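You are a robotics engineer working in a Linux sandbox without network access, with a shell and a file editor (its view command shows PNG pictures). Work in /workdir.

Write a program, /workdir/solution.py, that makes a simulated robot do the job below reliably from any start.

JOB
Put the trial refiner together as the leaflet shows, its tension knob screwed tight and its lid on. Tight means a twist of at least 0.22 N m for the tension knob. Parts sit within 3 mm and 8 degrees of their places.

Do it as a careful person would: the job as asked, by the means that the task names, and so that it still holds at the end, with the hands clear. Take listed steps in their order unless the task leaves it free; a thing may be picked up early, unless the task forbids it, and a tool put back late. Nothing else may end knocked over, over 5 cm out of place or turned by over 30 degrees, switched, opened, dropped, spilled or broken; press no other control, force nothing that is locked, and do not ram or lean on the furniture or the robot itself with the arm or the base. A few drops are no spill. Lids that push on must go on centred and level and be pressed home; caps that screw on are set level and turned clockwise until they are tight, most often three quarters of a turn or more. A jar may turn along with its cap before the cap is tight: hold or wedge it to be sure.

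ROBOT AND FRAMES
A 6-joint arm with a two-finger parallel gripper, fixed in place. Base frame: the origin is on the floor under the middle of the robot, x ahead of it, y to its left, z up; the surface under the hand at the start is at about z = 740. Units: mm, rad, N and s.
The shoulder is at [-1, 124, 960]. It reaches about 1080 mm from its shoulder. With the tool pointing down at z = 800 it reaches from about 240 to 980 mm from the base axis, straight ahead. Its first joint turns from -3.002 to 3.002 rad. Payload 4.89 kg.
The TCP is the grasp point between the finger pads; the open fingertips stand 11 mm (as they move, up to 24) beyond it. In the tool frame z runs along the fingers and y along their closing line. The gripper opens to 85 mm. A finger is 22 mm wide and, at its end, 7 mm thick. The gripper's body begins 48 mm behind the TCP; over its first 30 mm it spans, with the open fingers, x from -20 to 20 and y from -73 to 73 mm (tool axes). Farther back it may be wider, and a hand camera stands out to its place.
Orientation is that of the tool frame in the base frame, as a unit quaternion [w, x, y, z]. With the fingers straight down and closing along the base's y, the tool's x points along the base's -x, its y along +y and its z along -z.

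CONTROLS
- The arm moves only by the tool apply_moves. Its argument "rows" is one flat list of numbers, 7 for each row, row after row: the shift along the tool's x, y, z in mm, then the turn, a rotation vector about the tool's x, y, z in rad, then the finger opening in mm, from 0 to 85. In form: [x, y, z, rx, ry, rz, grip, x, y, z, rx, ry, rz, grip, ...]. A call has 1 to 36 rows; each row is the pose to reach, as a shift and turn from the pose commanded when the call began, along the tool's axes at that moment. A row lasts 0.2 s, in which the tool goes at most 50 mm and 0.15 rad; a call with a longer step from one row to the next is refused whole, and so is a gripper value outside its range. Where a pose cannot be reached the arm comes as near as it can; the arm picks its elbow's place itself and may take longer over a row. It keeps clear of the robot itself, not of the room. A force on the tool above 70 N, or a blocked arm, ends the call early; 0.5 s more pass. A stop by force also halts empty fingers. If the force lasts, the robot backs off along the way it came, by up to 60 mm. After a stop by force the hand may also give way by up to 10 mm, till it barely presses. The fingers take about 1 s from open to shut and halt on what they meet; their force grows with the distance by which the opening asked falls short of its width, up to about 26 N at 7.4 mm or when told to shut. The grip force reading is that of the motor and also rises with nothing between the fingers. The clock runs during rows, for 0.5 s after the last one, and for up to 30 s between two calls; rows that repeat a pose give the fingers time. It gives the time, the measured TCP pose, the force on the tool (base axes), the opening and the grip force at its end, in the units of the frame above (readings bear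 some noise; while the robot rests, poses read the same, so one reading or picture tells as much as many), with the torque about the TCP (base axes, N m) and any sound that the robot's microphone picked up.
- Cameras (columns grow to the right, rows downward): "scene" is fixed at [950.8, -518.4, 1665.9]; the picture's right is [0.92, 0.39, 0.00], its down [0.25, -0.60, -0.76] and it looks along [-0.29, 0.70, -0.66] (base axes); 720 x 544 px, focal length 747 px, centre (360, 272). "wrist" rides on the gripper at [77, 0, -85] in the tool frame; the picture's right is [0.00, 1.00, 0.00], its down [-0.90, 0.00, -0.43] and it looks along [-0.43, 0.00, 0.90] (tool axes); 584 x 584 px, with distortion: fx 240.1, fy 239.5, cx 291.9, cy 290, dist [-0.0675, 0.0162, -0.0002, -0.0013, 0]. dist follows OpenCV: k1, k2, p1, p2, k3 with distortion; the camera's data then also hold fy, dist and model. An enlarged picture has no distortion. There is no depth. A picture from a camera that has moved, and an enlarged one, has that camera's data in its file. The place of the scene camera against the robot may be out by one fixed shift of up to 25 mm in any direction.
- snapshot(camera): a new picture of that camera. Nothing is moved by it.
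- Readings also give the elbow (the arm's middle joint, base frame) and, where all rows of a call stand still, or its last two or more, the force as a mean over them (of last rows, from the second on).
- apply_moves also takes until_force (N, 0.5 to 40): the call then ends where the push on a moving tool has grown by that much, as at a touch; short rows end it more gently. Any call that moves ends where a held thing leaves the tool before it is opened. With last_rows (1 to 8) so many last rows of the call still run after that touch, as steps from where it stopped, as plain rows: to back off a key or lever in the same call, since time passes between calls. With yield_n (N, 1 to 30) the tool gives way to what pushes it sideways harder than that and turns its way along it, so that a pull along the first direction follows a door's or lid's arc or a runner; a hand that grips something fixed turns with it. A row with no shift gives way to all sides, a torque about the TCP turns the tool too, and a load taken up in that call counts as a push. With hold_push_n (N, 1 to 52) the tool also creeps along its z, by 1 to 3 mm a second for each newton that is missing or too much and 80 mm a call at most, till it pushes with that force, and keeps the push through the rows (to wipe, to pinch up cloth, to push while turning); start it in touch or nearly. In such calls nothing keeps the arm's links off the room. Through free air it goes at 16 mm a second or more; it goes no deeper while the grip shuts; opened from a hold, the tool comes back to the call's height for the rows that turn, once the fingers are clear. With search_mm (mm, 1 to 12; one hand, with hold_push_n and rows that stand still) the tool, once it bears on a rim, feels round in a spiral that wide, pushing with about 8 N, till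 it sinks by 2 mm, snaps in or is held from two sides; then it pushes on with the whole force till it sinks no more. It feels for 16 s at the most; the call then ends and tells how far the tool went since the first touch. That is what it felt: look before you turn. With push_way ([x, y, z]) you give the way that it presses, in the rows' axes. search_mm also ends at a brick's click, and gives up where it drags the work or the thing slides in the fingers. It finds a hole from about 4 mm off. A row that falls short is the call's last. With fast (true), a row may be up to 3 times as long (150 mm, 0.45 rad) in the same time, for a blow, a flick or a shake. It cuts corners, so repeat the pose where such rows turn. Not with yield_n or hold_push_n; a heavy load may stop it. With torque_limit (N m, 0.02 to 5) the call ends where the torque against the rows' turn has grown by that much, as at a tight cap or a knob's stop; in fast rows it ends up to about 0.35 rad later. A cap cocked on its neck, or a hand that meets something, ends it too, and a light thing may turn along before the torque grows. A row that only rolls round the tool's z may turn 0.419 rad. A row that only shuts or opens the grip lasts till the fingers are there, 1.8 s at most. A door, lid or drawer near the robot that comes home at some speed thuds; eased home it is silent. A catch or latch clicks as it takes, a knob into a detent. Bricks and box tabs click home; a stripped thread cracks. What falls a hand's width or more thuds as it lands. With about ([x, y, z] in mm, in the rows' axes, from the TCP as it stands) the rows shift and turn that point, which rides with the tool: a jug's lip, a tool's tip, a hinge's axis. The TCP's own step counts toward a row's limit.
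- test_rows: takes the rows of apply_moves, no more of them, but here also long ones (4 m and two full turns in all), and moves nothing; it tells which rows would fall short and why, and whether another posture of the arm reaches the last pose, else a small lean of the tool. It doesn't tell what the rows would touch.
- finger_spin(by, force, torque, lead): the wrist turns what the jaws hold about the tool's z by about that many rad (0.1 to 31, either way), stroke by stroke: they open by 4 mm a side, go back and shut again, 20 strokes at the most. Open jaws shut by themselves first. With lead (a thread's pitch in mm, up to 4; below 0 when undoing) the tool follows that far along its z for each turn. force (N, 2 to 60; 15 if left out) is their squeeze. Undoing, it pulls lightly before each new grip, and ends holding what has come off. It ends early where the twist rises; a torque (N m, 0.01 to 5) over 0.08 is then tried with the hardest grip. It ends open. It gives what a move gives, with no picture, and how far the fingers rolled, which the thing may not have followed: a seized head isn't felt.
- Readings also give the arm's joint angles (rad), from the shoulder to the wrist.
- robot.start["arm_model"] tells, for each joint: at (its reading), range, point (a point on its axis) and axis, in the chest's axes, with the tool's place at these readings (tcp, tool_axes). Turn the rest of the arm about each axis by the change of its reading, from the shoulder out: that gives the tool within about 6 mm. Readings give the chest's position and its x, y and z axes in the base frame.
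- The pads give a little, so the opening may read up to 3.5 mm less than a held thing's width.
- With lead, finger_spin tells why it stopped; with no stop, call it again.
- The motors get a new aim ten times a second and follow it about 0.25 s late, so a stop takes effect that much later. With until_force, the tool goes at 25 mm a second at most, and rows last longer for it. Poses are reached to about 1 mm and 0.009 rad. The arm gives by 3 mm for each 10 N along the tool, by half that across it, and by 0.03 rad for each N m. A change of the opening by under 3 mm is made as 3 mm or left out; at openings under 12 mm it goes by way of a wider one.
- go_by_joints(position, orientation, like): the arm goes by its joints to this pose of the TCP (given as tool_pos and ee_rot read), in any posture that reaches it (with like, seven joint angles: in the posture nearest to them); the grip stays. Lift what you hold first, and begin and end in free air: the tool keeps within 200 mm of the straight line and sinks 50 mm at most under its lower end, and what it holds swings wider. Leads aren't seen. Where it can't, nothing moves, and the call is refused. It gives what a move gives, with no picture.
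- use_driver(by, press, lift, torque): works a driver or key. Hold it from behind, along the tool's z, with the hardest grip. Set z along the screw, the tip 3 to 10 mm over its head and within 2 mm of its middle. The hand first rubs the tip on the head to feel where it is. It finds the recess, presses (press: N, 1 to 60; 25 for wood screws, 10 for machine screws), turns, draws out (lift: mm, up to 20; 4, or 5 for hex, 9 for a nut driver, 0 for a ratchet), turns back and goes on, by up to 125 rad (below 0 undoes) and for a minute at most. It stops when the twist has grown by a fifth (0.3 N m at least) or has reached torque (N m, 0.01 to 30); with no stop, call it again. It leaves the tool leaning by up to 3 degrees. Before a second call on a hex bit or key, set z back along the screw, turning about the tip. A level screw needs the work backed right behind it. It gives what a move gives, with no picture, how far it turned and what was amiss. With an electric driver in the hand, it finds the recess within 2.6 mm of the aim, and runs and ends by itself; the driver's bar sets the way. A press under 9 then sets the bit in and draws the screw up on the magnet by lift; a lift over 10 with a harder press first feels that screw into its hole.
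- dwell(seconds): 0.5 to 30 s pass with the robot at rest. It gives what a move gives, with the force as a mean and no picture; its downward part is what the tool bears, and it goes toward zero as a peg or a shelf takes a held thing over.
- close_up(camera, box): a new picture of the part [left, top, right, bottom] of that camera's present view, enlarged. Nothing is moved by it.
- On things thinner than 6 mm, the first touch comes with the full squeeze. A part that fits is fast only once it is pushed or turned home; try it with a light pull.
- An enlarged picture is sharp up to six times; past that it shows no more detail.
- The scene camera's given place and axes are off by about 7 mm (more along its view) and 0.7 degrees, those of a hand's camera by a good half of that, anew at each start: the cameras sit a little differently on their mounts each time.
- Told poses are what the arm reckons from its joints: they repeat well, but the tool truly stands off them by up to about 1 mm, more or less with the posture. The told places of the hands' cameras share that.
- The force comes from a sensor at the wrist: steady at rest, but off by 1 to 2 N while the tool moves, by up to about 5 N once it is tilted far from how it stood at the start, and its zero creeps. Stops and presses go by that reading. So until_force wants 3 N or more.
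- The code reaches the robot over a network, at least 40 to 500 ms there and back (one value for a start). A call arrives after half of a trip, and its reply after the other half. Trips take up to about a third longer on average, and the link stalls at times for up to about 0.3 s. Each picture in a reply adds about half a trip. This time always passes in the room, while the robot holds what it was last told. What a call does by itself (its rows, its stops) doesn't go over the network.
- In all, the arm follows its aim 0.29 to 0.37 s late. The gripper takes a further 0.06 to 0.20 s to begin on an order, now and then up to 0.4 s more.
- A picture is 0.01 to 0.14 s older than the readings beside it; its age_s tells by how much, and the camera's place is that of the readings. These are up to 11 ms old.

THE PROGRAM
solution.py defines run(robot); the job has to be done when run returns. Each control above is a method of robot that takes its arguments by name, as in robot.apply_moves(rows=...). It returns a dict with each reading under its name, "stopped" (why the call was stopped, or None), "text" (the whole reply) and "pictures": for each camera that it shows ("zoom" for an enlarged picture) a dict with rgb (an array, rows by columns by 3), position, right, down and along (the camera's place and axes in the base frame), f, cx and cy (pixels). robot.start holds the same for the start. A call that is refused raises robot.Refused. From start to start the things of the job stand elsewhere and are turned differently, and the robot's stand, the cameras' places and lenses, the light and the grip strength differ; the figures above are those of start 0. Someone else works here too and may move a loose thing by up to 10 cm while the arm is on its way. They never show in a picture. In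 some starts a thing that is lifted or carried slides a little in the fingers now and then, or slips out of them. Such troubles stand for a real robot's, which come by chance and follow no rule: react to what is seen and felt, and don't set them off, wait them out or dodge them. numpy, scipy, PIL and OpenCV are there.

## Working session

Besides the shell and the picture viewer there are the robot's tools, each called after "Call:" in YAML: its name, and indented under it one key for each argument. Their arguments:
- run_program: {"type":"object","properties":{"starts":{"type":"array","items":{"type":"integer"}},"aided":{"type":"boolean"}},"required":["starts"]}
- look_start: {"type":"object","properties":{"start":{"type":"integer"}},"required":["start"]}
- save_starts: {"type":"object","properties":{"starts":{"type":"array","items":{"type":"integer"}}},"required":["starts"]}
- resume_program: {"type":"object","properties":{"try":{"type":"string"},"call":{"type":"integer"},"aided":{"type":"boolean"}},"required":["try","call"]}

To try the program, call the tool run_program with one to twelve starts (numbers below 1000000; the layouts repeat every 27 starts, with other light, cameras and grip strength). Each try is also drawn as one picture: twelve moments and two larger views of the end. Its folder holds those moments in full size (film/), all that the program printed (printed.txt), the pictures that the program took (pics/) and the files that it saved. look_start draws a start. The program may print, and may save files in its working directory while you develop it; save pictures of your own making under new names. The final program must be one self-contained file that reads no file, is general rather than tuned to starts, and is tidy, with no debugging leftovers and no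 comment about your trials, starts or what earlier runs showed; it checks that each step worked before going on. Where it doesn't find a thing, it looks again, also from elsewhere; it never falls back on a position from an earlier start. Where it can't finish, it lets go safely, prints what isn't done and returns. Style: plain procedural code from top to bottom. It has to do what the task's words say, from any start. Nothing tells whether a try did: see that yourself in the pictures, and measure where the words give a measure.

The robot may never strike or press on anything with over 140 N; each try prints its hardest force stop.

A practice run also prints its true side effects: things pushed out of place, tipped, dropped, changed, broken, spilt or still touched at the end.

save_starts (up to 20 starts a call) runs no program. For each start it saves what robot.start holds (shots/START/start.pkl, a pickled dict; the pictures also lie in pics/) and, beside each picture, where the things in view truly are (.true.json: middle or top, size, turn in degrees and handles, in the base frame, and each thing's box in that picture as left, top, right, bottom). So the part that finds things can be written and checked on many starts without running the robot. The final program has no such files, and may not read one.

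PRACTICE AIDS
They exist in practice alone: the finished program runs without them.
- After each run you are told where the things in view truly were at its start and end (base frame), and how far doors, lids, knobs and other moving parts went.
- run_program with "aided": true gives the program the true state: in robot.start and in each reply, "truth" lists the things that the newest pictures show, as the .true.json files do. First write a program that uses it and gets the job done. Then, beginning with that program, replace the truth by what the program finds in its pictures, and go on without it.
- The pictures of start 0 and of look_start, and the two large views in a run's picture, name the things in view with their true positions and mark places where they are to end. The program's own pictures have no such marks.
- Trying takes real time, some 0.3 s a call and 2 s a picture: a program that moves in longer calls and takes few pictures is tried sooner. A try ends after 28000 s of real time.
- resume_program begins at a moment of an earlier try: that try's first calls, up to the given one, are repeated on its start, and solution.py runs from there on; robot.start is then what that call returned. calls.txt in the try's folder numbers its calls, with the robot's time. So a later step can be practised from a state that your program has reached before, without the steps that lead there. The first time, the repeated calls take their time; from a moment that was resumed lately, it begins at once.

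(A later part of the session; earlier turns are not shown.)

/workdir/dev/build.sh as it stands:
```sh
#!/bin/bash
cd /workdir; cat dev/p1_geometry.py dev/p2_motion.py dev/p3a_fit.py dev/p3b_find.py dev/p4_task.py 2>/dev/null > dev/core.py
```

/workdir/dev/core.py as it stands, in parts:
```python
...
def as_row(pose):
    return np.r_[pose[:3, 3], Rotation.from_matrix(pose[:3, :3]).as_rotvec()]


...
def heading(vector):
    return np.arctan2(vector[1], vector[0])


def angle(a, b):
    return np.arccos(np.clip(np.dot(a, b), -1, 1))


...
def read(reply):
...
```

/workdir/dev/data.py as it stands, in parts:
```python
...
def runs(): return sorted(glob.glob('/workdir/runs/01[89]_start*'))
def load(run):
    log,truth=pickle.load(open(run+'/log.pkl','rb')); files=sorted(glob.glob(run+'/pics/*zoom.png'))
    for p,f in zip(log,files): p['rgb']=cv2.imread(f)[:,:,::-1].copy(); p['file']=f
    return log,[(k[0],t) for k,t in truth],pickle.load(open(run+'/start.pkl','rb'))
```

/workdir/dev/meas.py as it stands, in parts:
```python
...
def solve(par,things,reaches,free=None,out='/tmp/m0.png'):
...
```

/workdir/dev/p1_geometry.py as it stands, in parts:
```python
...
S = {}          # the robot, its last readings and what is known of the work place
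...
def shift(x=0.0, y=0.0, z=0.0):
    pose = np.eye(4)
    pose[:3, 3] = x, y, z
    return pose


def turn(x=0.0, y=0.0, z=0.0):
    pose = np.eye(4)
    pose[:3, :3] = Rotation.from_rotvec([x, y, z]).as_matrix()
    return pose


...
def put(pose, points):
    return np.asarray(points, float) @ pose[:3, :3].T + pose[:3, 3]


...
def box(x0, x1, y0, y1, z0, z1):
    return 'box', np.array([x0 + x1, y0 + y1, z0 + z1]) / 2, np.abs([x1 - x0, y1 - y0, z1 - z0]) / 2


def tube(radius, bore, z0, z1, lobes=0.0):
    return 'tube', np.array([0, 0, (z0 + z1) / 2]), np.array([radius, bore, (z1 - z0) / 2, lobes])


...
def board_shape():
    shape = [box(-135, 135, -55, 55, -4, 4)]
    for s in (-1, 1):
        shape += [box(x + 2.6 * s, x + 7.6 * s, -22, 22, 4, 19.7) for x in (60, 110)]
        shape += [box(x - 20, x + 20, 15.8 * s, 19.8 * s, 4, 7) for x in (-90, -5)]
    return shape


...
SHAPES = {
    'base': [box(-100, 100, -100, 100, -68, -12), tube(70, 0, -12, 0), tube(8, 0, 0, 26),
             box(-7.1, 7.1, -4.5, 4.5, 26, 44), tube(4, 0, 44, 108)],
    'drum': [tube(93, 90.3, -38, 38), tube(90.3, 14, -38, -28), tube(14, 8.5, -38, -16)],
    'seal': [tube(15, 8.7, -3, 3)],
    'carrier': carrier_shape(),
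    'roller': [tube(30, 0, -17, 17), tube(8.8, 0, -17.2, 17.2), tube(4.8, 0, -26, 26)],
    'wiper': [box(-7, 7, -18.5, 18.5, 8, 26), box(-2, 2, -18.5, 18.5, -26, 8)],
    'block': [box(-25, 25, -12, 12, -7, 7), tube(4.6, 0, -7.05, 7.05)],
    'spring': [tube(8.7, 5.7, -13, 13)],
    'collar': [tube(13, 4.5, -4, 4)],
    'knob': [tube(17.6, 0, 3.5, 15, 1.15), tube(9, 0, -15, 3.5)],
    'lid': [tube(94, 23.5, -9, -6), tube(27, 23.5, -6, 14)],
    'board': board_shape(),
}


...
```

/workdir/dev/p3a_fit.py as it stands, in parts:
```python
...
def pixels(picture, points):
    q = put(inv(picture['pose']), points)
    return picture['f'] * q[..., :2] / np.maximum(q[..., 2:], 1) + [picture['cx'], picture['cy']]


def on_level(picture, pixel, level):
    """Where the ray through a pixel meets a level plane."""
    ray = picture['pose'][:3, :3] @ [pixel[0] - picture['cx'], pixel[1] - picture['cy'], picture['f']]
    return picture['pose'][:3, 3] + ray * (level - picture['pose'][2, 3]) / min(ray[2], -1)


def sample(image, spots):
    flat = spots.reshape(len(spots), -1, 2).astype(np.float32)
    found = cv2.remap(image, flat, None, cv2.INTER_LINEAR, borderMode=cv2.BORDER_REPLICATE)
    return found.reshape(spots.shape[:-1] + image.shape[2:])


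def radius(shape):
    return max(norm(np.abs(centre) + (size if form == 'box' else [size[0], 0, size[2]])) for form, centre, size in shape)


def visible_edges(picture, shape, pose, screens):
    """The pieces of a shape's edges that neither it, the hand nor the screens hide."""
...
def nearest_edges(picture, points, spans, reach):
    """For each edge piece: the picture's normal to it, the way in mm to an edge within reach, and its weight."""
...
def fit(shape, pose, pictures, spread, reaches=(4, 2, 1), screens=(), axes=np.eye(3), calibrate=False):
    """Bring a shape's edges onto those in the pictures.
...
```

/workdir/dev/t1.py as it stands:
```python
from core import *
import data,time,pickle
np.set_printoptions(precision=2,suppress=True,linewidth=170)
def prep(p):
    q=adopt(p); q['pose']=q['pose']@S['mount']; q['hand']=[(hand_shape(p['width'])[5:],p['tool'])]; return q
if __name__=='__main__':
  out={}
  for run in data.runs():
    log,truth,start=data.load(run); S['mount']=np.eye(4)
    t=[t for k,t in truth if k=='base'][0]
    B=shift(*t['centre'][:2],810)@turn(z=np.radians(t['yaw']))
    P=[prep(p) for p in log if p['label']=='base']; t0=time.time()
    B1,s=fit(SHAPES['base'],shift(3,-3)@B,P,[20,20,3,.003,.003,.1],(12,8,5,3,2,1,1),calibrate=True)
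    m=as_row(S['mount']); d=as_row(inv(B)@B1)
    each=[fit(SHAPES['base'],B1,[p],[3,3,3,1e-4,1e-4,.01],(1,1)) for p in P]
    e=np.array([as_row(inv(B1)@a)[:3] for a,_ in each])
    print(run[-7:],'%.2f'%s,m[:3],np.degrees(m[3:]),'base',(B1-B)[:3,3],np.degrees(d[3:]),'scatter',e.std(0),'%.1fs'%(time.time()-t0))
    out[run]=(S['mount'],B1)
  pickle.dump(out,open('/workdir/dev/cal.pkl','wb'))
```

View /tmp/m.png

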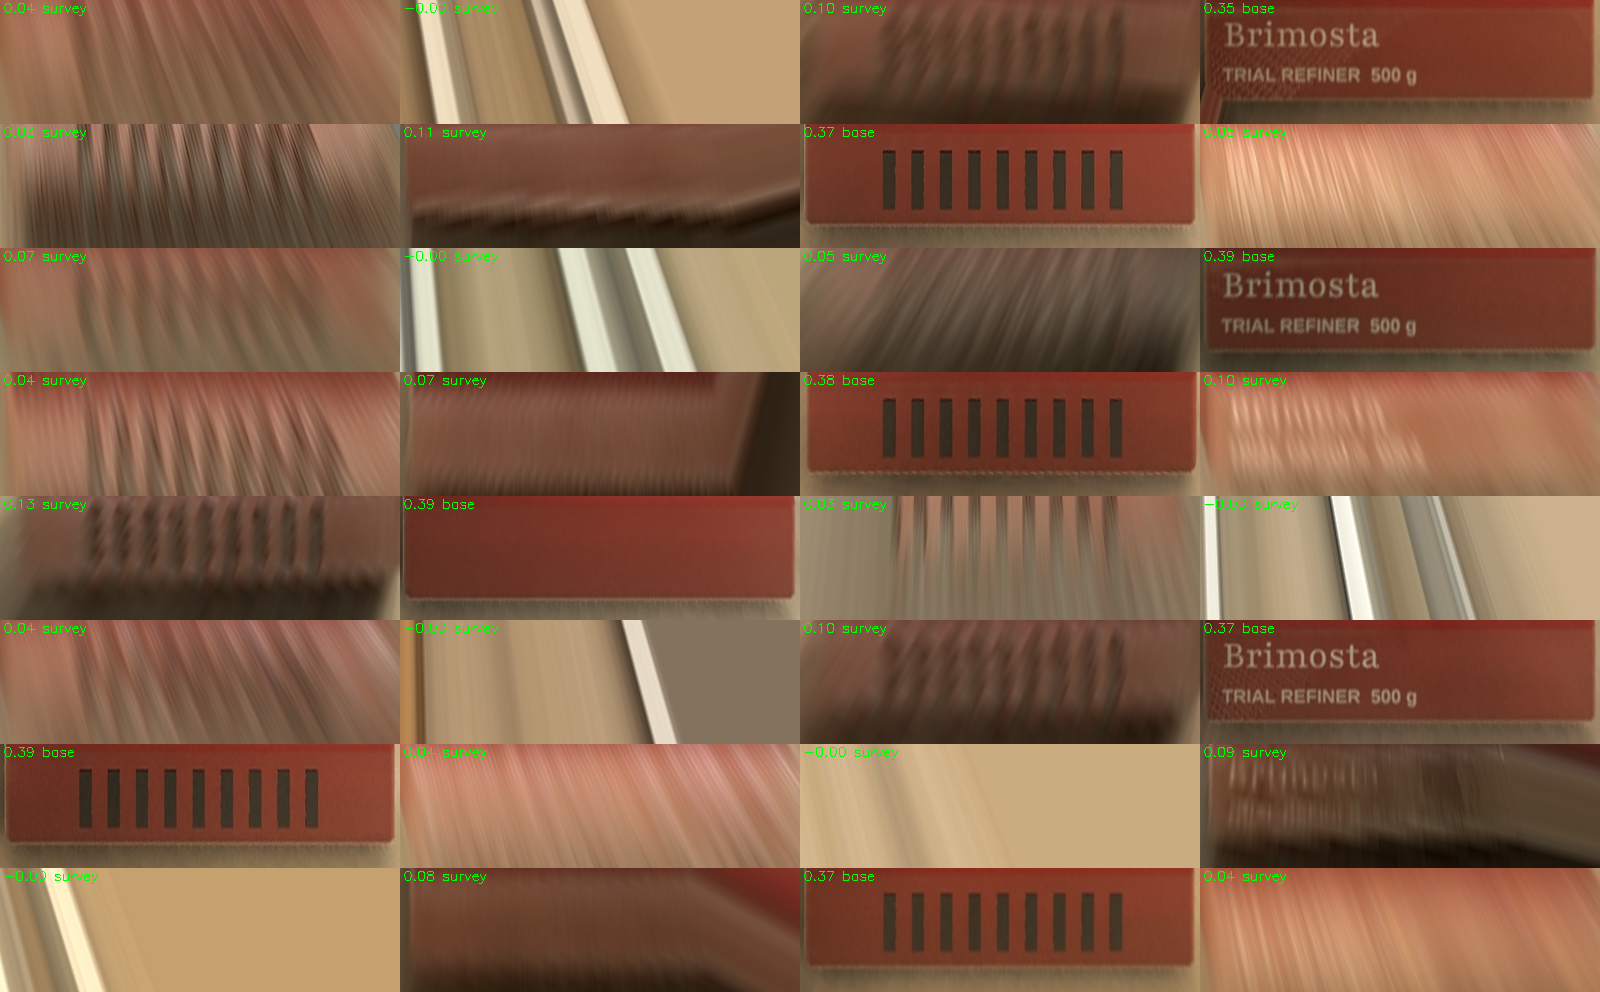

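```bash
cd /workdir/dev
sed -i "s/box(-100, 100, -100, 100, -68, -12)/box(-100, 100, -100, 100, -60, -12)/; s/'lid': \[tube(94, 23.5, -9, -6), tube(27, 23.5, -6, 14)\]/'lid': [tube(94, 23.5, -8, -5), tube(27, 23.5, -5, 14)]/" p1_geometry.py
cat > p3b_find.py <<'E'


# ---------------------------------------------------------------- recognising things

def silhouette(shape, project, size):
    """A mask of the shape, whose points project gives the pixels for."""
    mask = np.zeros(size, np.uint8)
    circle = np.array([[np.cos(t), np.sin(t), 0] for t in np.arange(24) * np.pi / 12])
    corners = np.array([[x, y, z] for x in (-1, 1) for y in (-1, 1) for z in (-1, 1)])

    def filled(points):
        outline = cv2.convexHull(np.clip(16 * project(points), -1e6, 1e6).astype(np.int32))
        return cv2.fillConvexPoly(np.zeros(size, np.uint8), outline, 1, shift=4)

    for form, centre, extent in shape:
        if form == 'box':
            mask |= filled(centre + corners * extent)
        else:
            ends = centre + [0, 0, extent[2]], centre - [0, 0, extent[2]]
            hole = filled(ends[0] + circle * extent[1]) & filled(ends[1] + circle * extent[1]) if extent[1] else 0
            mask |= filled(np.vstack([end + circle * extent[0] for end in ends])) & (1 - hole)
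    return mask
E
./build.sh
cat > t3.py <<'E'
from t1 import *
def true_pose(kind,t):
    c=t['centre']; a=np.radians(t['yaw']); tl=np.radians(t['tilt'])
    if kind=='wiper': return shift(*c)@turn(z=a)@turn(y=tl)
    if kind=='roller': return shift(*c)@turn(z=a)@turn(y=np.pi/2 if c[2]>768 else np.radians(19))
    if kind=='knob': return shift(*c)@turn(z=a+np.pi/6)
    if kind=='board': return shift(c[0],c[1],744)@turn(z=a)
    if kind=='base': return shift(c[0],c[1],810)@turn(z=a)
    return shift(*c)@turn(z=a)
if __name__=='__main__':
  cal=pickle.load(open('cal.pkl','rb')); F={}; W=[]
  for run in data.runs():
    log,truth,start=data.load(run); S['mount'],B=cal[run]
    for p in log:
        if p['label']!='survey' and 'top' not in p['label']: continue
        p=prep(p); lg=np.log(cv2.GaussianBlur(p['rgb'].astype(np.float32),(0,0),0.8)+8)
        f=np.dstack([lg[...,0]-lg[...,1],lg[...,2]-lg[...,1],lg[...,1]])
        ref=np.array([.17,-.3])
        for it in range(4):
            w=norm(f[...,:2]-ref,axis=2)<(0.12,0.08,0.06,0.06)[it]; ref=np.median(f[w][:,:2],0)
        w=w.astype(np.float32); L=cv2.GaussianBlur(f[...,2]*w,(0,0),40)/(cv2.GaussianBlur(w,(0,0),40)+1e-6)
        W.append((*ref,np.median(f[w>0][:,2]),w.mean()))
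        g=f-np.dstack([0*L+ref[0],0*L+ref[1],L])
        F.setdefault('wood',[]).append(g[cv2.erode(cv2.dilate(w,np.ones((9,9))),np.ones((21,21)))>0][::200])
        for k,t in truth:
            if k not in SHAPES: continue
            T=true_pose(k,t); sh=SHAPES[k] if k!='drum' else [tube(88,0,37,38)]
            uv=pixels(p,T[:3,3])
            if min(uv)<60 or max(uv)>500: continue
            m=silhouette(sh,lambda P:pixels(p,put(T,P)),(584,584)); m=cv2.erode(m,np.ones((4,4),np.uint8))>0
            if m.sum()>10: F.setdefault(k,[]).append(g[m][np.random.permutation(m.sum())[:150]])
  W=np.array(W); print(np.percentile(W,[0,5,50,95,100],axis=0))
  im=np.full((900,1800,3),255,np.uint8); cols=[(0,0,0),(0,0,255),(255,0,0),(0,160,0),(0,160,220),(200,0,200),(200,200,0),(120,120,120),(0,80,160),(255,120,120),(120,220,120),(80,0,120),(180,180,255)]
  for (k,v),c in zip(F.items(),cols):
    v=np.vstack(v); print(k.ljust(8),*[np.percentile(v[:,i],[5,25,50,75,95]) for i in range(3)])
E
python t3.py
```

```text
[[ 0.1  -0.35  4.78  0.15]
 [ 0.11 -0.33  4.88  0.35]
 [ 0.15 -0.25  5.1   0.6 ]
 [ 0.19 -0.2   5.28  0.88]
 [ 0.2  -0.19  5.41  0.96]]
wood     [-0.02 -0.01 -0.    0.01  0.02] [-0.03 -0.01 -0.    0.01  0.03] [-0.08 -0.01  0.02  0.04  0.09]
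block    [-0.13 -0.11 -0.1  -0.07  0.03] [-0.01  0.16  0.2   0.21  0.24] [-1.37 -1.02 -0.9  -0.79 -0.62]
collar   [-0.34  0.1   0.14  0.16  0.21] [-0.9  -0.85 -0.78 -0.65  0.56] [-0.88 -0.59 -0.48 -0.3   0.07]
carrier  [-0.13 -0.11 -0.1  -0.08 -0.03] [0.03 0.11 0.13 0.15 0.17] [-0.41  0.16  0.41  0.53  0.72]
roller   [-0.1  -0.08 -0.07 -0.04  0.01] [0.02 0.1  0.14 0.16 0.18] [-0.79 -0.48 -0.27 -0.05  0.2 ]
wiper    [-0.44 -0.41 -0.38 -0.33 -0.07] [0.22 0.54 0.58 0.6  0.63] [-0.84 -0.57 -0.49 -0.42 -0.27]
base     [-0.14 -0.11  0.36  0.63  0.73] [0.02 0.13 0.18 0.22 0.26] [-1.04 -0.84 -0.7  -0.51  0.15]
drum     [-0.1  -0.09 -0.08 -0.07 -0.05] [0.11 0.14 0.16 0.17 0.2 ] [-1.29 -0.83 -0.57 -0.23  0.51]
spring   [-0.11 -0.09 -0.07 -0.04  0.01] [0.01 0.08 0.12 0.15 0.2 ] [-0.79 -0.41 -0.23 -0.09  0.09]
seal     [0.56 0.78 0.82 0.84 0.87] [-0.08 -0.04 -0.02 -0.    0.02] [-1.12 -0.84 -0.8  -0.75 -0.67]
knob     [-0.12 -0.1  -0.1  -0.09 -0.02] [0.07 0.18 0.2  0.21 0.23] [-1.07 -1.   -0.95 -0.89 -0.67]
lid      [-0.15 -0.13 -0.12 -0.11 -0.1 ] [0.11 0.13 0.14 0.15 0.17] [-0.23 -0.17 -0.12 -0.07  0.01]
board    [0.09 0.13 0.15 0.16 0.19] [-0.21 -0.18 -0.16 -0.14 -0.06] [-0.73 -0.35 -0.25 -0.15 -0.02]
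```

```bash
cd /workdir/dev; python - <<'E'
s=open('p1_geometry.py').read()
s=s.replace("    'board': board_shape(),\n","    'board': board_shape(),\n    'leaflet': [box(-210, 210, -163, 163, -3, 0)],\n")
open('p1_geometry.py','w').write(s)
E
cat >> p3b_find.py <<'E'


def ramp(value, none, full):
    return np.clip((value - none) / (full - none), 0, 1)


def blur(image, width):
    return cv2.GaussianBlur(image.astype(np.float32), (0, 0), width)


def tints(picture):
    """Log brightness, and log red and blue against green, of each pixel."""
    tone = np.log(blur(picture['rgb'], 0.8) + 8)
    return tone[..., 1], tone[..., ::2] - tone[..., 1:2]


def wood_near(picture, centre):
    """The table's tint in a ring round the base."""
    ring = [centre + [r * np.cos(t), r * np.sin(t), 0] for r in range(130, 200, 10) for t in np.arange(0, 6.28, 0.05)]
    found = sample(tints(picture)[1], pixels(picture, np.array(ring)))
    found = found[norm(found - WOOD, axis=1) < 0.16]
    return np.median(found, 0) if len(found) > 20 else WOOD


def materials(picture):
    """How much each pixel looks like each material, judged against the table's colour."""
    if 'looks' not in picture:
        light, tint = tints(picture)
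        wood = picture['wood']
        for _ in range(3):
            table = norm(tint - wood, axis=2) < 0.05
            wood = np.median(tint[table], 0) if table.mean() > 0.03 else wood
        red, blue = np.moveaxis(tint - wood, 2, 0)
        usual = np.median(light[table] if table.any() else light)
        light = light - usual - blur((light - usual) * table, 30) / (blur(table, 30) + 0.01)
        grain = np.sqrt(blur((light - blur(light, 3)) ** 2, 3))
        plain = ramp(blue, 0.42, 0.32) * ramp(blue, -0.3, -0.15) * ramp(red, 0.2, 0.1)
        grey = plain * ramp(blue, 0.035, 0.09)
        free = 1 - sum(silhouette(shape, lambda p: pixels(picture, put(pose, p)), light.shape)
                       for shape, pose in picture['hand'])
        looks = {'wood': ramp(np.abs(red + blue), 0.12, 0.06) * ramp(blue, 0.08, 0.04) * ramp(blue, -0.4, -0.3),
                 'red': ramp(red, 0.3, 0.5),
                 'blue': ramp(blue, 0.25, 0.42) * ramp(red, -0.12, -0.25),
                 'brass': ramp(blue, -0.3, -0.48) * ramp(red, 0.55, 0.4),
                 'beech': ramp(blue, -0.05, -0.11) * ramp(blue, -0.45, -0.33) * ramp(red, 0.05, 0.1) * ramp(red, 0.4, 0.3),
                 'dark': plain * ramp(light, -0.45, -0.7),
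                 'grey': grey,
                 'clear': grey * ramp(np.abs(light + 0.12), 0.4, 0.25) * ramp(grain, 0.1, 0.05),
                 'steel': grey * np.maximum(ramp(light, -0.2, -0.35), ramp(grain, 0.05, 0.1)),
                 'mottled': grey * ramp(grain, 0.04, 0.08),
                 'print': blur(ramp(blue, 0.0, 0.05) * ramp(grain, 0.03, 0.07), 3)}
        picture['looks'] = {name: (look * free).astype(np.float32) for name, look in looks.items()}
    return picture['looks']


WOOD = np.array([0.15, -0.26])
QUARTER = np.pi / 2

# What each thing looks like, and the ways it can lie: its middle's height, its tilt, and after how much
# of a turn about the vertical it looks the same again.
LOOKS = {
    'base': ('red', [(70, 0, 90)]),
    'leaflet': ('print', [(133, 54, 360)]),
    'board': ('beech', [(4, 0, 180)]),
    'lid': ('clear', [(14, 0, 1)]),
    'drum': ('steel', [(38, 0, 1)]),
    'carrier': ('grey', [(9, 0, 180)]),
    'wiper': ('blue', [(6.2, 81, 360)]),
    'seal': ('red', [(3, 0, 1)]),
    'collar': ('brass', [(4, 0, 1)]),
    'roller': ('mottled', [(30, 90, 180), (26, 19, 360)]),
    'block': ('dark', [(7, 0, 180)]),
    'knob': ('dark', [(15, 0, 1)]),
    'spring': ('mottled', [(13, 0, 1)]),
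}


def resting(kind, step):
    """The poses in which a thing can lie on a level top at the origin, step degrees apart."""
    across = turn(z=QUARTER) if kind == 'leaflet' else np.eye(4)
    return [shift(z=height) @ turn(z=np.radians(yaw)) @ turn(y=np.radians(tilt)) @ across
            for height, tilt, period in LOOKS[kind][1] for yaw in range(0, period, step)]


def compare(kind, picture, spot, window, step):
    """Match a thing's silhouette, as it would look lying at spot, with the picture up to window mm from there.

    Returns for each resting pose a map of scores over the ground, and the width of the maps' cells.
    """
    shape = [tube(93, 0, 37, 38)] if kind == 'drum' else SHAPES[kind]
    cell = np.clip(radius(shape) / 24, 0.7, 6)
    half, wide = int((1.6 * radius(shape) + 8) / cell), int(window / cell)
    eye, poses = picture['pose'][:3, 3] - spot, resting(kind, step)
    level = poses[0][2, 3]
    x, y = np.meshgrid(*2 * [cell * np.arange(-half - wide, half + wide + 1)])
    spots = pixels(picture, spot + np.dstack([x, y, 0 * x + level])).astype(np.float32)
    look, wood = (cv2.remap(materials(picture)[name], spots, None, cv2.INTER_LINEAR) for name in (LOOKS[kind][0], 'wood'))

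    def ground(points):
        return (eye[:2] + (points - eye)[:, :2] * (level - eye[2]) / np.minimum(points[:, 2:] - eye[2], -1)) / cell + half

    maps = []
    for pose in poses:
        inner = silhouette(shape, lambda p: ground(put(pose, p)), (2 * half + 1,) * 2).astype(np.float32)
        band = (blur(inner, max(2.5, 3 / cell)) > 0.04) * (1 - inner)
        band /= band.sum() + 1
        score = cv2.matchTemplate(look, inner / (inner.sum() + 1) - band, cv2.TM_CCORR)
        maps.append(score if kind == 'leaflet' else score * ramp(cv2.matchTemplate(wood, band, cv2.TM_CCORR), 0.1, 0.45))
    return poses, np.array(maps), cell


def sightings(kind, picture, spot, window, count):
    """The likeliest places of a thing in a picture: a list of (score, poses), the best pose first."""
    _, maps, cell = compare(kind, picture, spot, window, 30)
    rough, found = maps.max(0), []
    for _ in range(count):
        _, score, _, peak = cv2.minMaxLoc(rough)
        if score < 0.15:
            break
        cv2.circle(rough, peak, int(radius(SHAPES[kind]) / cell), 0, -1)
        place = spot + np.r_[cell * (np.array(peak) - len(rough) // 2), 0]
        poses, maps, _ = compare(kind, picture, place, 6 + 0.2 * radius(SHAPES[kind]), 6)
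        peaks = [cv2.minMaxLoc(scores)[1::2] for scores in maps]
        poses = [shift(*place) @ shift(*cell * (np.array(at) - len(maps[0]) // 2)) @ pose for (_, at), pose in zip(peaks, poses)]
        order = np.argsort([-score for score, _ in peaks])
        found.append((peaks[order[0]][0], [poses[k] for k in order if peaks[k][0] > 0.9 * peaks[order[0]][0] - 0.01]))
    return sorted(found, key=lambda sighting: -sighting[0])
E
./build.sh
cat > t4.py <<'E'
from t3 import *
import sys
cal=pickle.load(open('cal.pkl','rb')); R={}
for run in data.runs()[2:]:
    log,truth,start=data.load(run); S['mount'],B=cal[run]; t0=time.time()
    wood=wood_near(prep(log[0]),put(B,[0,0,-70]))
    P=[dict(prep(p),wood=wood) for p in log if p['label']=='survey']
    for kind in list(LOOKS)[2:]:
        found=[]
        for p in P:
            found+=[(s,T[0],p['file'][-12:]) for s,T in sightings(kind,p,on_level(p,(292,292),740),330,3)]
        tr=[np.array(t['centre']) for k,t in truth if k==kind]
        for c in tr:
            g=[(s,norm((T[:3,3]-c)[:2])) for s,T,_ in found if norm((T[:3,3]-c)[:2])<20]
            R.setdefault(kind,[[],[]])[0].append(max(g) if g else (0,99))
        bad=[(s,T,f) for s,T,f in found if all(norm((T[:3,3]-c)[:2])>=20 for c in tr)]
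        if bad:
            s,T,f=max(bad,key=lambda b:b[0]); d,k=min((norm((T[:3,3]-t['centre'])[:2]),k) for k,t in truth)
            R[kind][1].append('%.2f%s'%(s,k[:3] if d<60 else '?'))
    print(run[-7:],'%.0fs'%(time.time()-t0),end=' ')
print()
for k,(g,b) in R.items():
    g=np.array(g); print(k,'true',np.sort(g[:,0])[:6],'err',np.sort(g[:,1])[-3:],'\n    false',*sorted(b)[::-1][:8])
E
python t4.py
```

```text
start31 10s start35 10s start39 10s start41 10s start42 10s start44 10s start47 10s start50 9s start53 10s start61 10s 
board true [0.8  0.82 0.85 0.85 0.85 0.87] err [3.29 3.41 4.34] 
    false 0.70boa 0.67boa 0.66boa 0.64boa 0.64boa 0.60boa 0.54? 0.49boa
lid true [0.93 0.93 0.94 0.94 0.94 0.94] err [2.61 2.66 3.22] 
    false 0.27? 0.27? 0.25? 0.24? 0.23? 0.23? 0.23? 0.22?
drum true [0.85 0.9  0.93 0.94 0.95 0.95] err [3.5  3.61 3.72] 
    false 0.52bas 0.52bas 0.52bas 0.51bas 0.50bas 0.50bas 0.49bas 0.49?
carrier true [0.67 0.67 0.68 0.68 0.69 0.7 ] err [2.52 3.29 4.11] 
    false 0.39? 0.38lid 0.38dru 0.38? 0.37lid 0.36lid 0.35lid 0.35?
wiper true [0.82 0.82 0.82 0.82 0.84 0.84] err [3.89 4.29 4.39] 
    false 0.47wip 0.43wip 0.43wip 0.42wip 0.41wip 0.39wip 0.37wip 0.35wip
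seal true [0.85 0.86 0.86 0.87 0.87 0.87] err [1.74 2.01 2.56] 
    false 0.16? 0.15sea 0.15? 0.14?
collar true [0.33 0.8  0.84 0.84 0.84 0.85] err [1.88 2.31 2.84] 
    false 0.20? 0.20? 0.19wip 0.19? 0.18rol 0.18? 0.17? 0.17?
roller true [0.6  0.73 0.75 0.79 0.8  0.8 ] err [3.58 3.82 4.11] 
    false 0.49? 0.49? 0.46car 0.45car 0.44car 0.42car 0.42car 0.42?
block true [0.88 0.88 0.89 0.89 0.89 0.89] err [2.17 2.2  2.23] 
    false 0.60? 0.56? 0.51kno 0.50kno 0.50? 0.49kno 0.49kno 0.49kno
knob true [0.89 0.89 0.89 0.9  0.9  0.9 ] err [1.86 2.15 2.3 ] 
    false 0.62blo 0.61? 0.59blo 0.58blo 0.57? 0.56blo 0.56blo 0.55blo
spring true [0.72 0.76 0.78 0.79 0.8  0.8 ] err [2.51 2.95 2.97] 
    false 0.57? 0.56wip 0.56? 0.54? 0.54? 0.54? 0.54? 0.53?
```

```bash
cd /workdir/dev
sed -i "s/'knob': ('dark', \[(15, 0, 1)\])/'knob': ('dark', [(15, 0, 60)])/" p3b_find.py
cat >> p3b_find.py <<'E'


def settle(kind, poses, pictures):
    """The best fit to the pictures, out of those that begin at clearly different ones of these poses."""
    starts, results = [], []
    for pose in poses:
        if len(starts) < 6 and all(norm(as_row(inv(other) @ pose)[3:]) > 0.3 for other in starts):
            starts.append(pose)
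            for spread, doubt in (([4, 4, 0.7, 0.004, 0.004, 0.1], 1), ([4, 4, 4, 0.15, 0.15, 0.1], 0.9)):
                fitted, support = fit(SHAPES[kind], pose, pictures, spread, (6, 4, 2.5, 1.5, 1))
                results.append((support * doubt, fitted))
    return max(results, key=lambda result: result[0])
E
./build.sh
cat > t5.py <<'E'
from t3 import *
import sys
cal=pickle.load(open('cal.pkl','rb')); R={}; kinds=sys.argv[1:]; tiles=[]
def draw(p,kind,T,size=300,txt=''):
    im=p['rgb'][:,:,::-1].copy(); pts,_=visible_edges(p,SHAPES[kind],T,())
    c=pixels(p,T[:3,3]); uv=pixels(p,put(T,pts)); h=max(30,np.abs(uv-c).max()*1.25) if len(uv) else 200
    k=size/2/h; im=cv2.warpAffine(im,np.array([[k,0,size/2-k*c[0]],[0,k,size/2-k*c[1]]]),(size,size))
    for u in (uv-c)*k+size/2: cv2.circle(im,(int(u[0]*8),int(u[1]*8)),6,(0,255,0),-1,cv2.LINE_AA,3)
    cv2.putText(im,txt,(3,12),0,0.45,(0,255,255)); return im
if __name__=='__main__':
  for run in data.runs():
    log,truth,start=data.load(run); S['mount'],B=cal[run]; t0=time.time()
    wood=wood_near(prep(log[0]),put(B,[0,0,-70]))
    todo=[(k,t) for k,t in truth if k in SHAPES and k not in('base','leaflet')]
    for i,p in enumerate(log):
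        if 'top' not in p['label']: continue
        kind=p['label'].split()[0]
        if kinds and kind not in kinds: continue
        P=[dict(prep(q),wood=wood) for q in log[i:i+(1 if kind=='board' else 2)]]
        t=min([t for k,t in todo if k==kind],key=lambda t:norm(pixels(P[0],np.array(t['centre']))-292)); c=np.array(t['centre']); TT=true_pose(kind,t)
        level=748 if kind in('wiper','roller') and c[2]-LOOKS[kind][1][0][0]>746 else 740
        s=sightings(kind,P[0],np.r_[c[:2],level],110,3); s=[x for x in s if norm((x[1][0][:3,3]-c)[:2])<25]
        if not s: print('none',run,kind); continue
        s2=sightings(kind,P[-1],np.r_[s[0][1][0][:2,3],level],10,1)
        sup,T=settle(kind,s[0][1],P)
        per=np.radians({'carrier':180,'block':180,'knob':60,'board':360,'wiper':180}.get(kind,1e-3))
        ax=np.degrees(angle(T[:3,2],TT[:3,2])); ax=min(ax,180-ax) if kind=='roller' else ax
        dy=np.degrees((heading((inv(TT)@T)[:2,0])+per/2)%per-per/2)
        e=(T-TT)[:3,3]-np.r_[(B[:2,3]-[tt for k,tt in truth if k=='base'][0]['centre'][:2])*0,0]
        R.setdefault(kind,[]).append((s[0][0],s2[0][0] if s2 else 0,sup,*e,ax,dy))
        if ax>4 or abs(dy)>4 or norm(e)>2.6: print(run[-7:],kind,np.array(R[kind][-1]),t['tilt'],c[2]); tiles.append(draw(P[-1],kind,T,txt=run[-2:]+kind))
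  for k,v in R.items():
    v=np.array(v); print(k.ljust(8),'min s',v[:,:3].min(0),'med sup %.2f'%np.median(v[:,2]),'mean',v[:,3:].mean(0),'sd',v[:,3:].std(0))
  tiles=(tiles+[np.zeros((300,300,3),np.uint8)]*18)[:18]; cv2.imwrite('/tmp/m.png',np.vstack([np.hstack(tiles[i:i+6]) for i in (0,6,12)]))
E
time python t5.py
```

```text
start32 board [   0.8     0.8     0.33    1.36    0.05   -0.84    0.05 -179.72] 0 752.0
start32 wiper [  0.91   0.91   0.63   1.31  -0.05  -2.81 138.95  -0.67] 93 749.0
start34 board [  0.95   0.95   0.36  -0.78  -0.11  -0.78   0.13 179.83] 0 752.0
start34 spring [ 0.74  0.68  0.63  0.54  0.52 -3.36  5.59 -0.  ] 0 753.0
start31 roller [ 0.76  0.23  0.52  0.79 -1.01 -2.55  5.4  -0.  ] 0 770.0
start31 board [  0.9    0.9    0.39  -1.09   0.39  -0.55   0.14 179.96] 0 752.0
start31 spring [ 0.82  0.79  0.69 -0.5   1.02 -2.47  4.83 -0.  ] 0 753.0
start35 wiper [ 0.89  0.91  0.71  2.04 -3.01 -5.12  9.03 -0.17] 72 752.0
start35 board [  0.86   0.86   0.44   1.44  -0.49  -0.54   0.14 179.92] 0 752.0
start35 spring [ 0.71  0.67  0.58  1.3  -0.52 -0.3   4.08  0.  ] 0 753.0
start39 board [  0.8    0.8    0.31   0.72   0.52  -0.23   0.13 179.86] 0 752.0
start39 spring [ 0.76  0.66  0.61  1.01  1.07 -1.29  4.94  0.  ] 0 753.0
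start41 roller [ 0.85  0.52  0.68  0.77 -1.05 -0.8  38.02  0.  ] 71 766.0
start41 board [  0.93   0.93   0.45   0.54  -1.41  -0.34   0.14 179.34] 0 752.0
start41 spring [ 0.74  0.63  0.66  1.12  0.37 -1.73  6.58  0.  ] 0 753.0
start42 board [  0.9    0.9    0.35  -1.01  -0.73  -0.27   0.19 179.64] 0 752.0
start42 spring [ 0.81  0.74  0.69  0.9   0.87 -3.29  2.91 -0.  ] 0 753.0
start44 wiper [ 0.8   0.85  0.54  0.31 -1.64 -1.24 18.36  0.93] 72 752.0
start44 board [  0.87   0.87   0.41   0.34  -1.62  -0.19   0.1  179.91] 0 752.0
start44 spring [ 0.8   0.74  0.61  0.81 -0.16  0.36  5.   -0.  ] 0 753.0
start47 board [   0.87    0.87    0.41    0.94   -0.31   -0.59    0.08 -179.7 ] 0 752.0
start47 spring [ 0.71  0.62  0.61  2.48 -1.15  0.02  0.05  0.  ] 0 753.0
start50 board [  0.81   0.81   0.32   0.9    1.04  -0.09   0.12 179.52] 0 752.0
start50 wiper [  0.92   0.92   0.75   0.97   1.2    0.51 149.36   0.59] 94 750.0
start50 drum [ 0.96  0.95  0.75 -0.58  1.81  1.87  0.04  0.  ] 0 778.0
start50 spring [ 0.75  0.66  0.61  1.31  0.81 -1.52  4.24 -0.  ] 0 753.0
start53 wiper [  0.9    0.85   0.65   0.94  -1.68  -1.36 128.17  -1.28] 93 750.0
start53 board [  0.88   0.88   0.43   0.43  -1.08  -0.55   0.17 179.79] 0 752.0
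start53 spring [ 0.77  0.65  0.61  0.69 -0.29 -1.89  4.51  0.  ] 0 753.0
start61 board [  0.95   0.95   0.36  -0.63  -0.84  -0.08   0.15 179.86] 0 752.0
start61 spring [ 0.79  0.72  0.68  0.49 -0.12 -2.13  5.1   0.  ] 0 753.0
block    min s [0.63 0.24 0.85] med sup 0.96 mean [ 0.18 -0.34  0.35  0.05 -0.08] sd [0.55 0.73 0.39 0.03 0.26]
collar   min s [0.24 0.27 0.42] med sup 0.91 mean [ 0.   -0.2   0.65  0.01 -0.  ] sd [0.52 0.84 0.35 0.01 0.  ]
wiper    min s [0.8  0.81 0.54] med sup 0.73 mean [ 0.2  -0.47 -0.57 18.99 -0.27] sd [ 0.83  1.12  1.23 45.57  0.81]
board    min s [0.8  0.8  0.31] med sup 0.38 mean [  0.26  -0.38  -0.42   0.13 119.85] sd [  0.87   0.77   0.25   0.04 133.97]
carrier  min s [0.64 0.57 0.78] med sup 0.82 mean [-0.26 -0.36  0.63  0.1  -0.14] sd [0.6  0.67 0.31 0.03 0.29]
roller   min s [0.57 0.19 0.51] med sup 0.61 mean [ 0.41 -0.38 -0.8   2.47 -0.  ] sd [0.68 0.98 0.45 7.5  0.  ]
lid      min s [0.94 0.92 0.42] med sup 0.49 mean [-0.43 -0.12  1.67  0.15  0.  ] sd [0.83 0.75 0.34 0.05 0.  ]
drum     min s [0.9  0.8  0.67] med sup 0.76 mean [-0.18 -0.34  1.8   0.08 -0.  ] sd [0.67 0.86 0.27 0.03 0.  ]
knob     min s [0.88 0.7  0.86] med sup 0.90 mean [-0.17 -0.11  0.33  0.03  0.26] sd [0.88 0.89 0.31 0.02 0.46]
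seal     min s [0.9  0.93 0.91] med sup 0.94 mean [ 0.   -0.23  0.71  0.03  0.  ] sd [0.83 0.67 0.4  0.01 0.  ]
spring   min s [0.62 0.62 0.56] med sup 0.61 mean [ 0.78  0.23 -1.49  3.99  0.  ] sd [0.8  0.66 1.18 1.95 0.  ]
real	1m36.042s
user	1m36.014s
sys	0m0.208s
```

View /tmp/m.png

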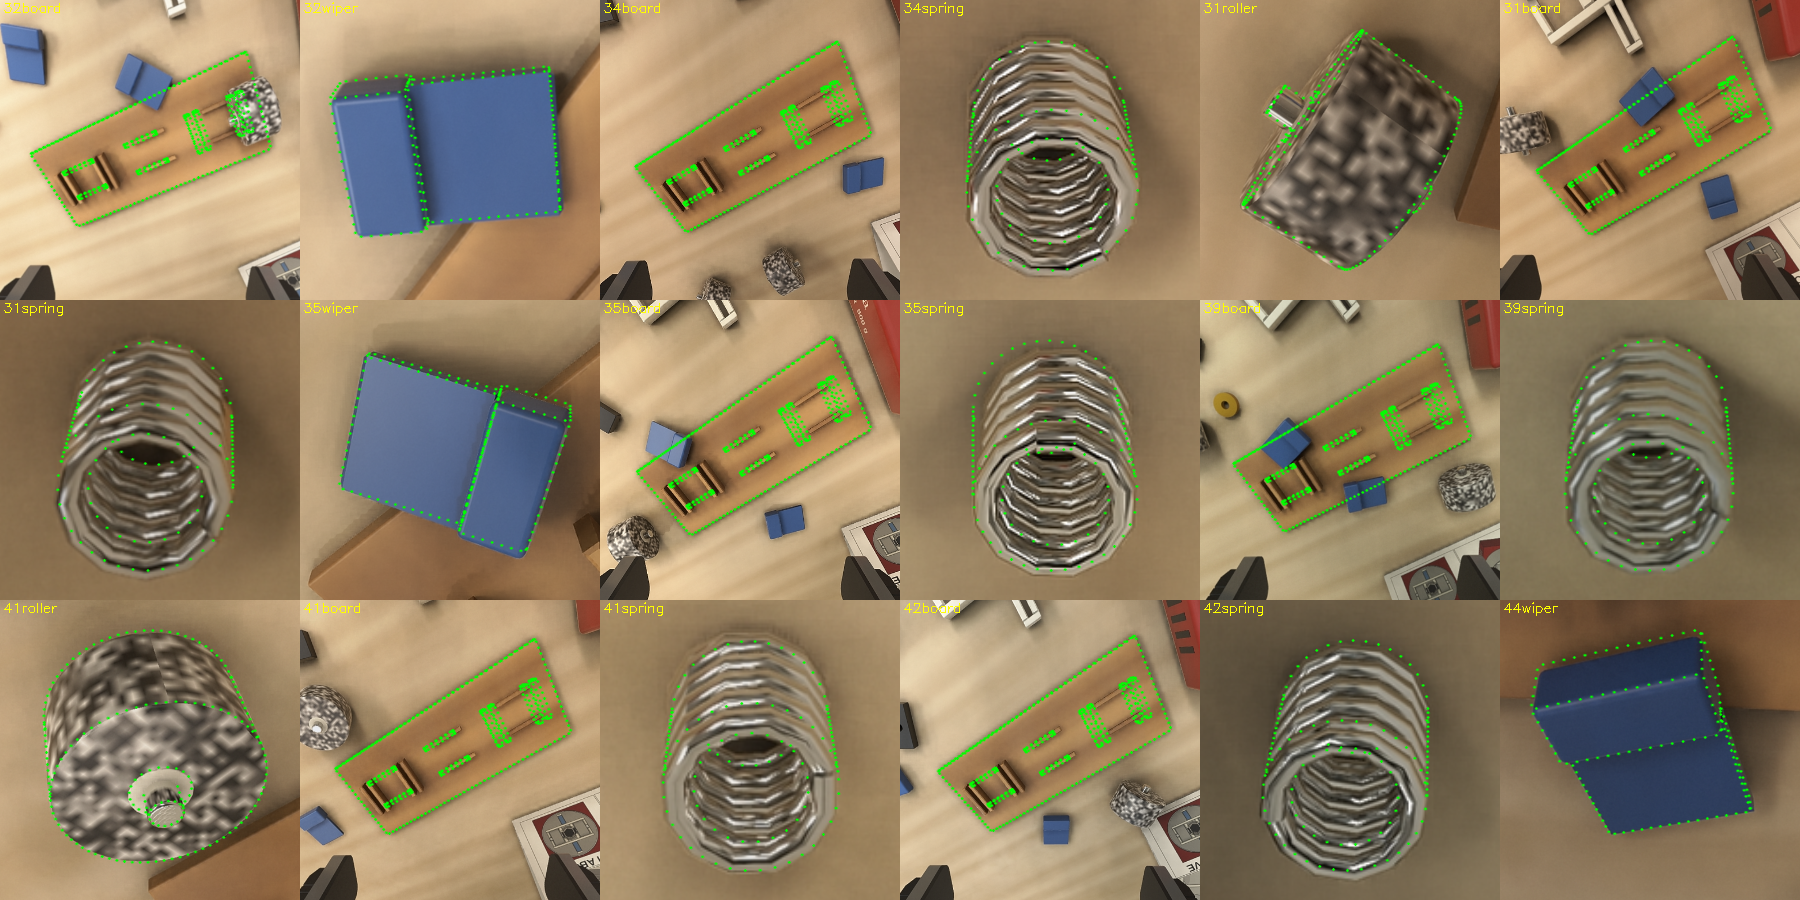

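```bash
cd /workdir/dev; sed -i "s/'board': ('beech', \[(4, 0, 180)\])/'board': ('beech', [(4, 0, 360)])/" p3b_find.py; ./build.sh
cat > t6.py <<'E'
from t3 import *
import sys
cal=pickle.load(open('cal.pkl','rb')); E={}
for run in data.runs():
    log,truth,start=data.load(run); S['mount'],B=cal[run]
    for i,p in enumerate(log):
        kind=p['label'].split()[0]
        if kind not in sys.argv[1:] or not('top' in p['label'] or i==0): continue
        P=[prep(q) for q in log[i:i+(7 if kind=='base' else 2)]]
        t=min([t for k,t in truth if k==kind],key=lambda t:norm(pixels(P[0],np.array(t['centre']))-292))
        if kind=='roller' and t['centre'][2]!=770: continue
        T,_=fit(SHAPES[kind],shift(z=0.4)@true_pose(kind,t) if kind!='base' else B,P,[2,2,1e-3,1e-4,1e-4,.02],(2,1,1))
        for q in P:
            pts,sp=visible_edges(q,SHAPES[kind],T,())
            n,way,w,X=nearest_edges(q,put(T,pts),sp@T[:3,:3].T,2.0)
            Q=put(inv(q['pose']),X); m=np.c_[n,-(n*Q[:,:2]).sum(1)/Q[:,2]]@q['pose'][:3,:3].T@T[:3,:3]; L=put(inv(T),X); r=np.hypot(L[:,0],L[:,1])
            for j,(form,c,h) in enumerate(SHAPES[kind]):
                for s in (-1,1):
                    z=c[2]+s*h[2]
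                    if form=='tube':
                        for R in (h[0],h[1]):
                            k=(abs(L[:,2]-z)<.01)&(abs(r-R)<.15)
                            if k.any(): E.setdefault((kind,R,z),[]).append(np.c_[(m[k,:2]*L[k,:2]).sum(1)/r[k],m[k,2],way[k],w[k]])
                    else:
                        for a in (0,1):
                            k=(abs(L[:,2]-z)<.01)&(abs(abs(L[:,a])-h[a])<.01)
                            if k.any(): E.setdefault((kind,'xy'[a]+str(h[a]),z),[]).append(np.c_[m[k,a]*np.sign(L[k,a]),m[k,2],way[k],w[k]])
for key,v in E.items():
    v=np.vstack(v); x=np.zeros(2)
    for c in (1.5,1,.7,.5,.4,.3,.3,.3):
        w=v[:,3]/(1+((v[:,2]-v[:,:2]@x)/c)**2); x=np.linalg.solve(v[:,:2].T*w@v[:,:2]+np.eye(2),v[:,:2].T*w@v[:,2])
    print(*key,'n',len(v),'w %.2f'%v[:,3].mean(),'d',x,'inl %.2f'%(v[:,3]*(abs(v[:,2]-v[:,:2]@x)<.4)).mean())
E
python t6.py base drum lid roller spring seal collar block
```

```text
base x100.0 -12.0 n 5541 w 0.98 d [-0.07  0.26] inl 0.84
base y100.0 -12.0 n 5542 w 0.97 d [-0.15  0.38] inl 0.85
base 70.0 -12.0 n 1289 w 0.93 d [-0.12  3.81] inl 0.52
base 70.0 0.0 n 6110 w 0.99 d [ 0.12 -0.29] inl 0.82
base x7.1 26.0 n 165 w 1.00 d [0.94 0.1 ] inl 0.71
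base y4.5 26.0 n 168 w 0.98 d [0.63 0.47] inl 0.43
base x7.1 44.0 n 272 w 1.00 d [-0.1 -0.3] inl 0.89
base y4.5 44.0 n 252 w 1.00 d [ 0.04 -0.28] inl 0.70
base 4.0 44.0 n 734 w 0.99 d [-0.43 -0.12] inl 0.25
base 4.0 108.0 n 1344 w 0.98 d [-0.1  -0.12] inl 0.47
base y100.0 -60.0 n 261 w 1.00 d [-0.21 -0.03] inl 0.82
block x25.0 -7.0 n 194 w 1.00 d [-0.1  -0.37] inl 0.87
block y12.0 -7.0 n 576 w 1.00 d [-0.17 -0.24] inl 0.88
block x25.0 7.0 n 528 w 1.00 d [ 0.07 -0.02] inl 0.97
block y12.0 7.0 n 1152 w 0.96 d [ 0.04 -0.19] inl 0.91
block 4.6 7.05 n 384 w 1.00 d [0.19 0.33] inl 0.84
collar 13.0 -4.0 n 645 w 0.98 d [-0.07 -0.25] inl 0.83
collar 4.5 -4.0 n 193 w 0.91 d [0.03 0.35] inl 0.75
collar 13.0 4.0 n 1296 w 0.94 d [0.05 0.13] inl 0.86
collar 4.5 4.0 n 432 w 0.93 d [0.04 0.25] inl 0.87
roller 30.0 -17.0 n 2041 w 0.97 d [-0.58  0.44] inl 0.53
roller 30.0 17.0 n 2158 w 0.97 d [-0.58 -0.38] inl 0.51
roller 8.8 17.2 n 360 w 1.00 d [0.4  0.16] inl 0.66
roller 4.8 -26.0 n 334 w 0.96 d [0.12 0.35] inl 0.42
roller 4.8 26.0 n 398 w 0.91 d [ 0.16 -0.4 ] inl 0.45
lid 94.0 -8.0 n 162 w 0.69 d [0.11 0.16] inl 0.64
lid 94.0 -5.0 n 2352 w 0.72 d [0.1  1.22] inl 0.60
drum 90.3 -38.0 n 20 w 1.00 d [0.7  0.01] inl 1.00
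drum 93.0 38.0 n 2312 w 0.91 d [ 0.12 -1.66] inl 0.33
drum 90.3 38.0 n 2239 w 0.99 d [-0.05  1.55] inl 0.77
drum 90.3 -28.0 n 2256 w 0.89 d [0.09 0.77] inl 0.61
seal 15.0 -3.0 n 716 w 1.00 d [0.11 0.32] inl 0.96
seal 8.7 -3.0 n 453 w 1.00 d [0.1  0.26] inl 0.84
seal 15.0 3.0 n 1488 w 1.00 d [ 0.12 -0.01] inl 0.87
seal 8.7 3.0 n 864 w 1.00 d [0.06 0.14] inl 0.98
spring 8.7 -13.0 n 447 w 0.97 d [-0.49  0.62] inl 0.49
spring 5.7 -13.0 n 131 w 1.00 d [ 0.1  -0.01] inl 0.49
spring 8.7 13.0 n 864 w 0.99 d [-0.64 -1.03] inl 0.46
spring 5.7 13.0 n 552 w 1.00 d [ 0.57 -1.02] inl 0.54
roller 8.8 -17.2 n 300 w 0.99 d [ 0.32 -0.35] inl 0.69
base x100.0 -60.0 n 131 w 1.00 d [-0.36  0.19] inl 0.98
```

```bash
cd /workdir/dev; python - <<'E'
s=open('p1_geometry.py').read()
s=s.replace("box(-100, 100, -100, 100, -60, -12), tube(70, 0, -12, 0)","box(-100, 100, -100, 100, -60, -11.5), tube(70, 0, -8, 0)")
s=s.replace("[tube(93, 90.3, -38, 38), tube(90.3, 14, -38, -28), tube(14, 8.5, -38, -16)]","[tube(93, 90.3, -38, 39.4), tube(90.3, 14, -38, -27.5), tube(14, 8.5, -38, -16)]")
s=s.replace("[tube(30, 0, -17, 17), tube(8.8, 0, -17.2, 17.2), tube(4.8, 0, -26, 26)]","[tube(29.7, 0, -16.7, 16.7), tube(9, 0, -17.3, 17.3), tube(4.9, 0, -25.7, 25.7)]")
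s=s.replace("[tube(8.7, 5.7, -13, 13)]","[tube(8.6, 6.3, -12.5, 12.2)]")
s=s.replace("[tube(94, 23.5, -8, -5), tube(27, 23.5, -5, 14)]","[tube(94, 23.5, -8, -4), tube(27, 23.5, -4, 14)]")
open('p1_geometry.py','w').write(s)
E
./build.sh; python t1.py | cut -c1-120 | head -3
cat > t7.py <<'E'
from t5 import *
tiles=[]
for run in data.runs()[3:5]:
    log,truth,start=data.load(run); S['mount'],B=cal[run]
    for i,p in enumerate(log):
        kind=p['label'].split()[0]
        if kind in('drum','lid') and 'top' in p['label']:
            P=[prep(q) for q in log[i:i+2]]; t=[t for k,t in truth if k==kind][0]
            T,s=fit(SHAPES[kind],shift(z=0.4)@true_pose(kind,t),P,[2,2,1e-3,1e-4,1e-4,.02],(2,1,1)); tiles.append(draw(P[1],kind,T,800,'%.2f'%s))
cv2.imwrite('/tmp/m.png',np.hstack(tiles[:2]))
E
python t7.py
```

```text
start32 0.77 [ 4.29 -2.17 -2.33] [-0.29  0.14 -0.5 ] base [-0.04  0.4  -0.73] [ 0.   -0.15  0.61] scatter [0.07 0.15 0.2
start34 0.81 [-2.29 -1.33  2.83] [-0.27  0.2   0.56] base [-0.75  0.58 -1.03] [ 0.06  0.07 -0.16] scatter [0.18 0.17 0.4
start31 0.77 [4.23 3.39 7.52] [-0.23  0.29  0.06] base [-1.37  0.65 -0.84] [-0.14  0.02  0.33] scatter [0.1  0.23 0.4 ] 
```

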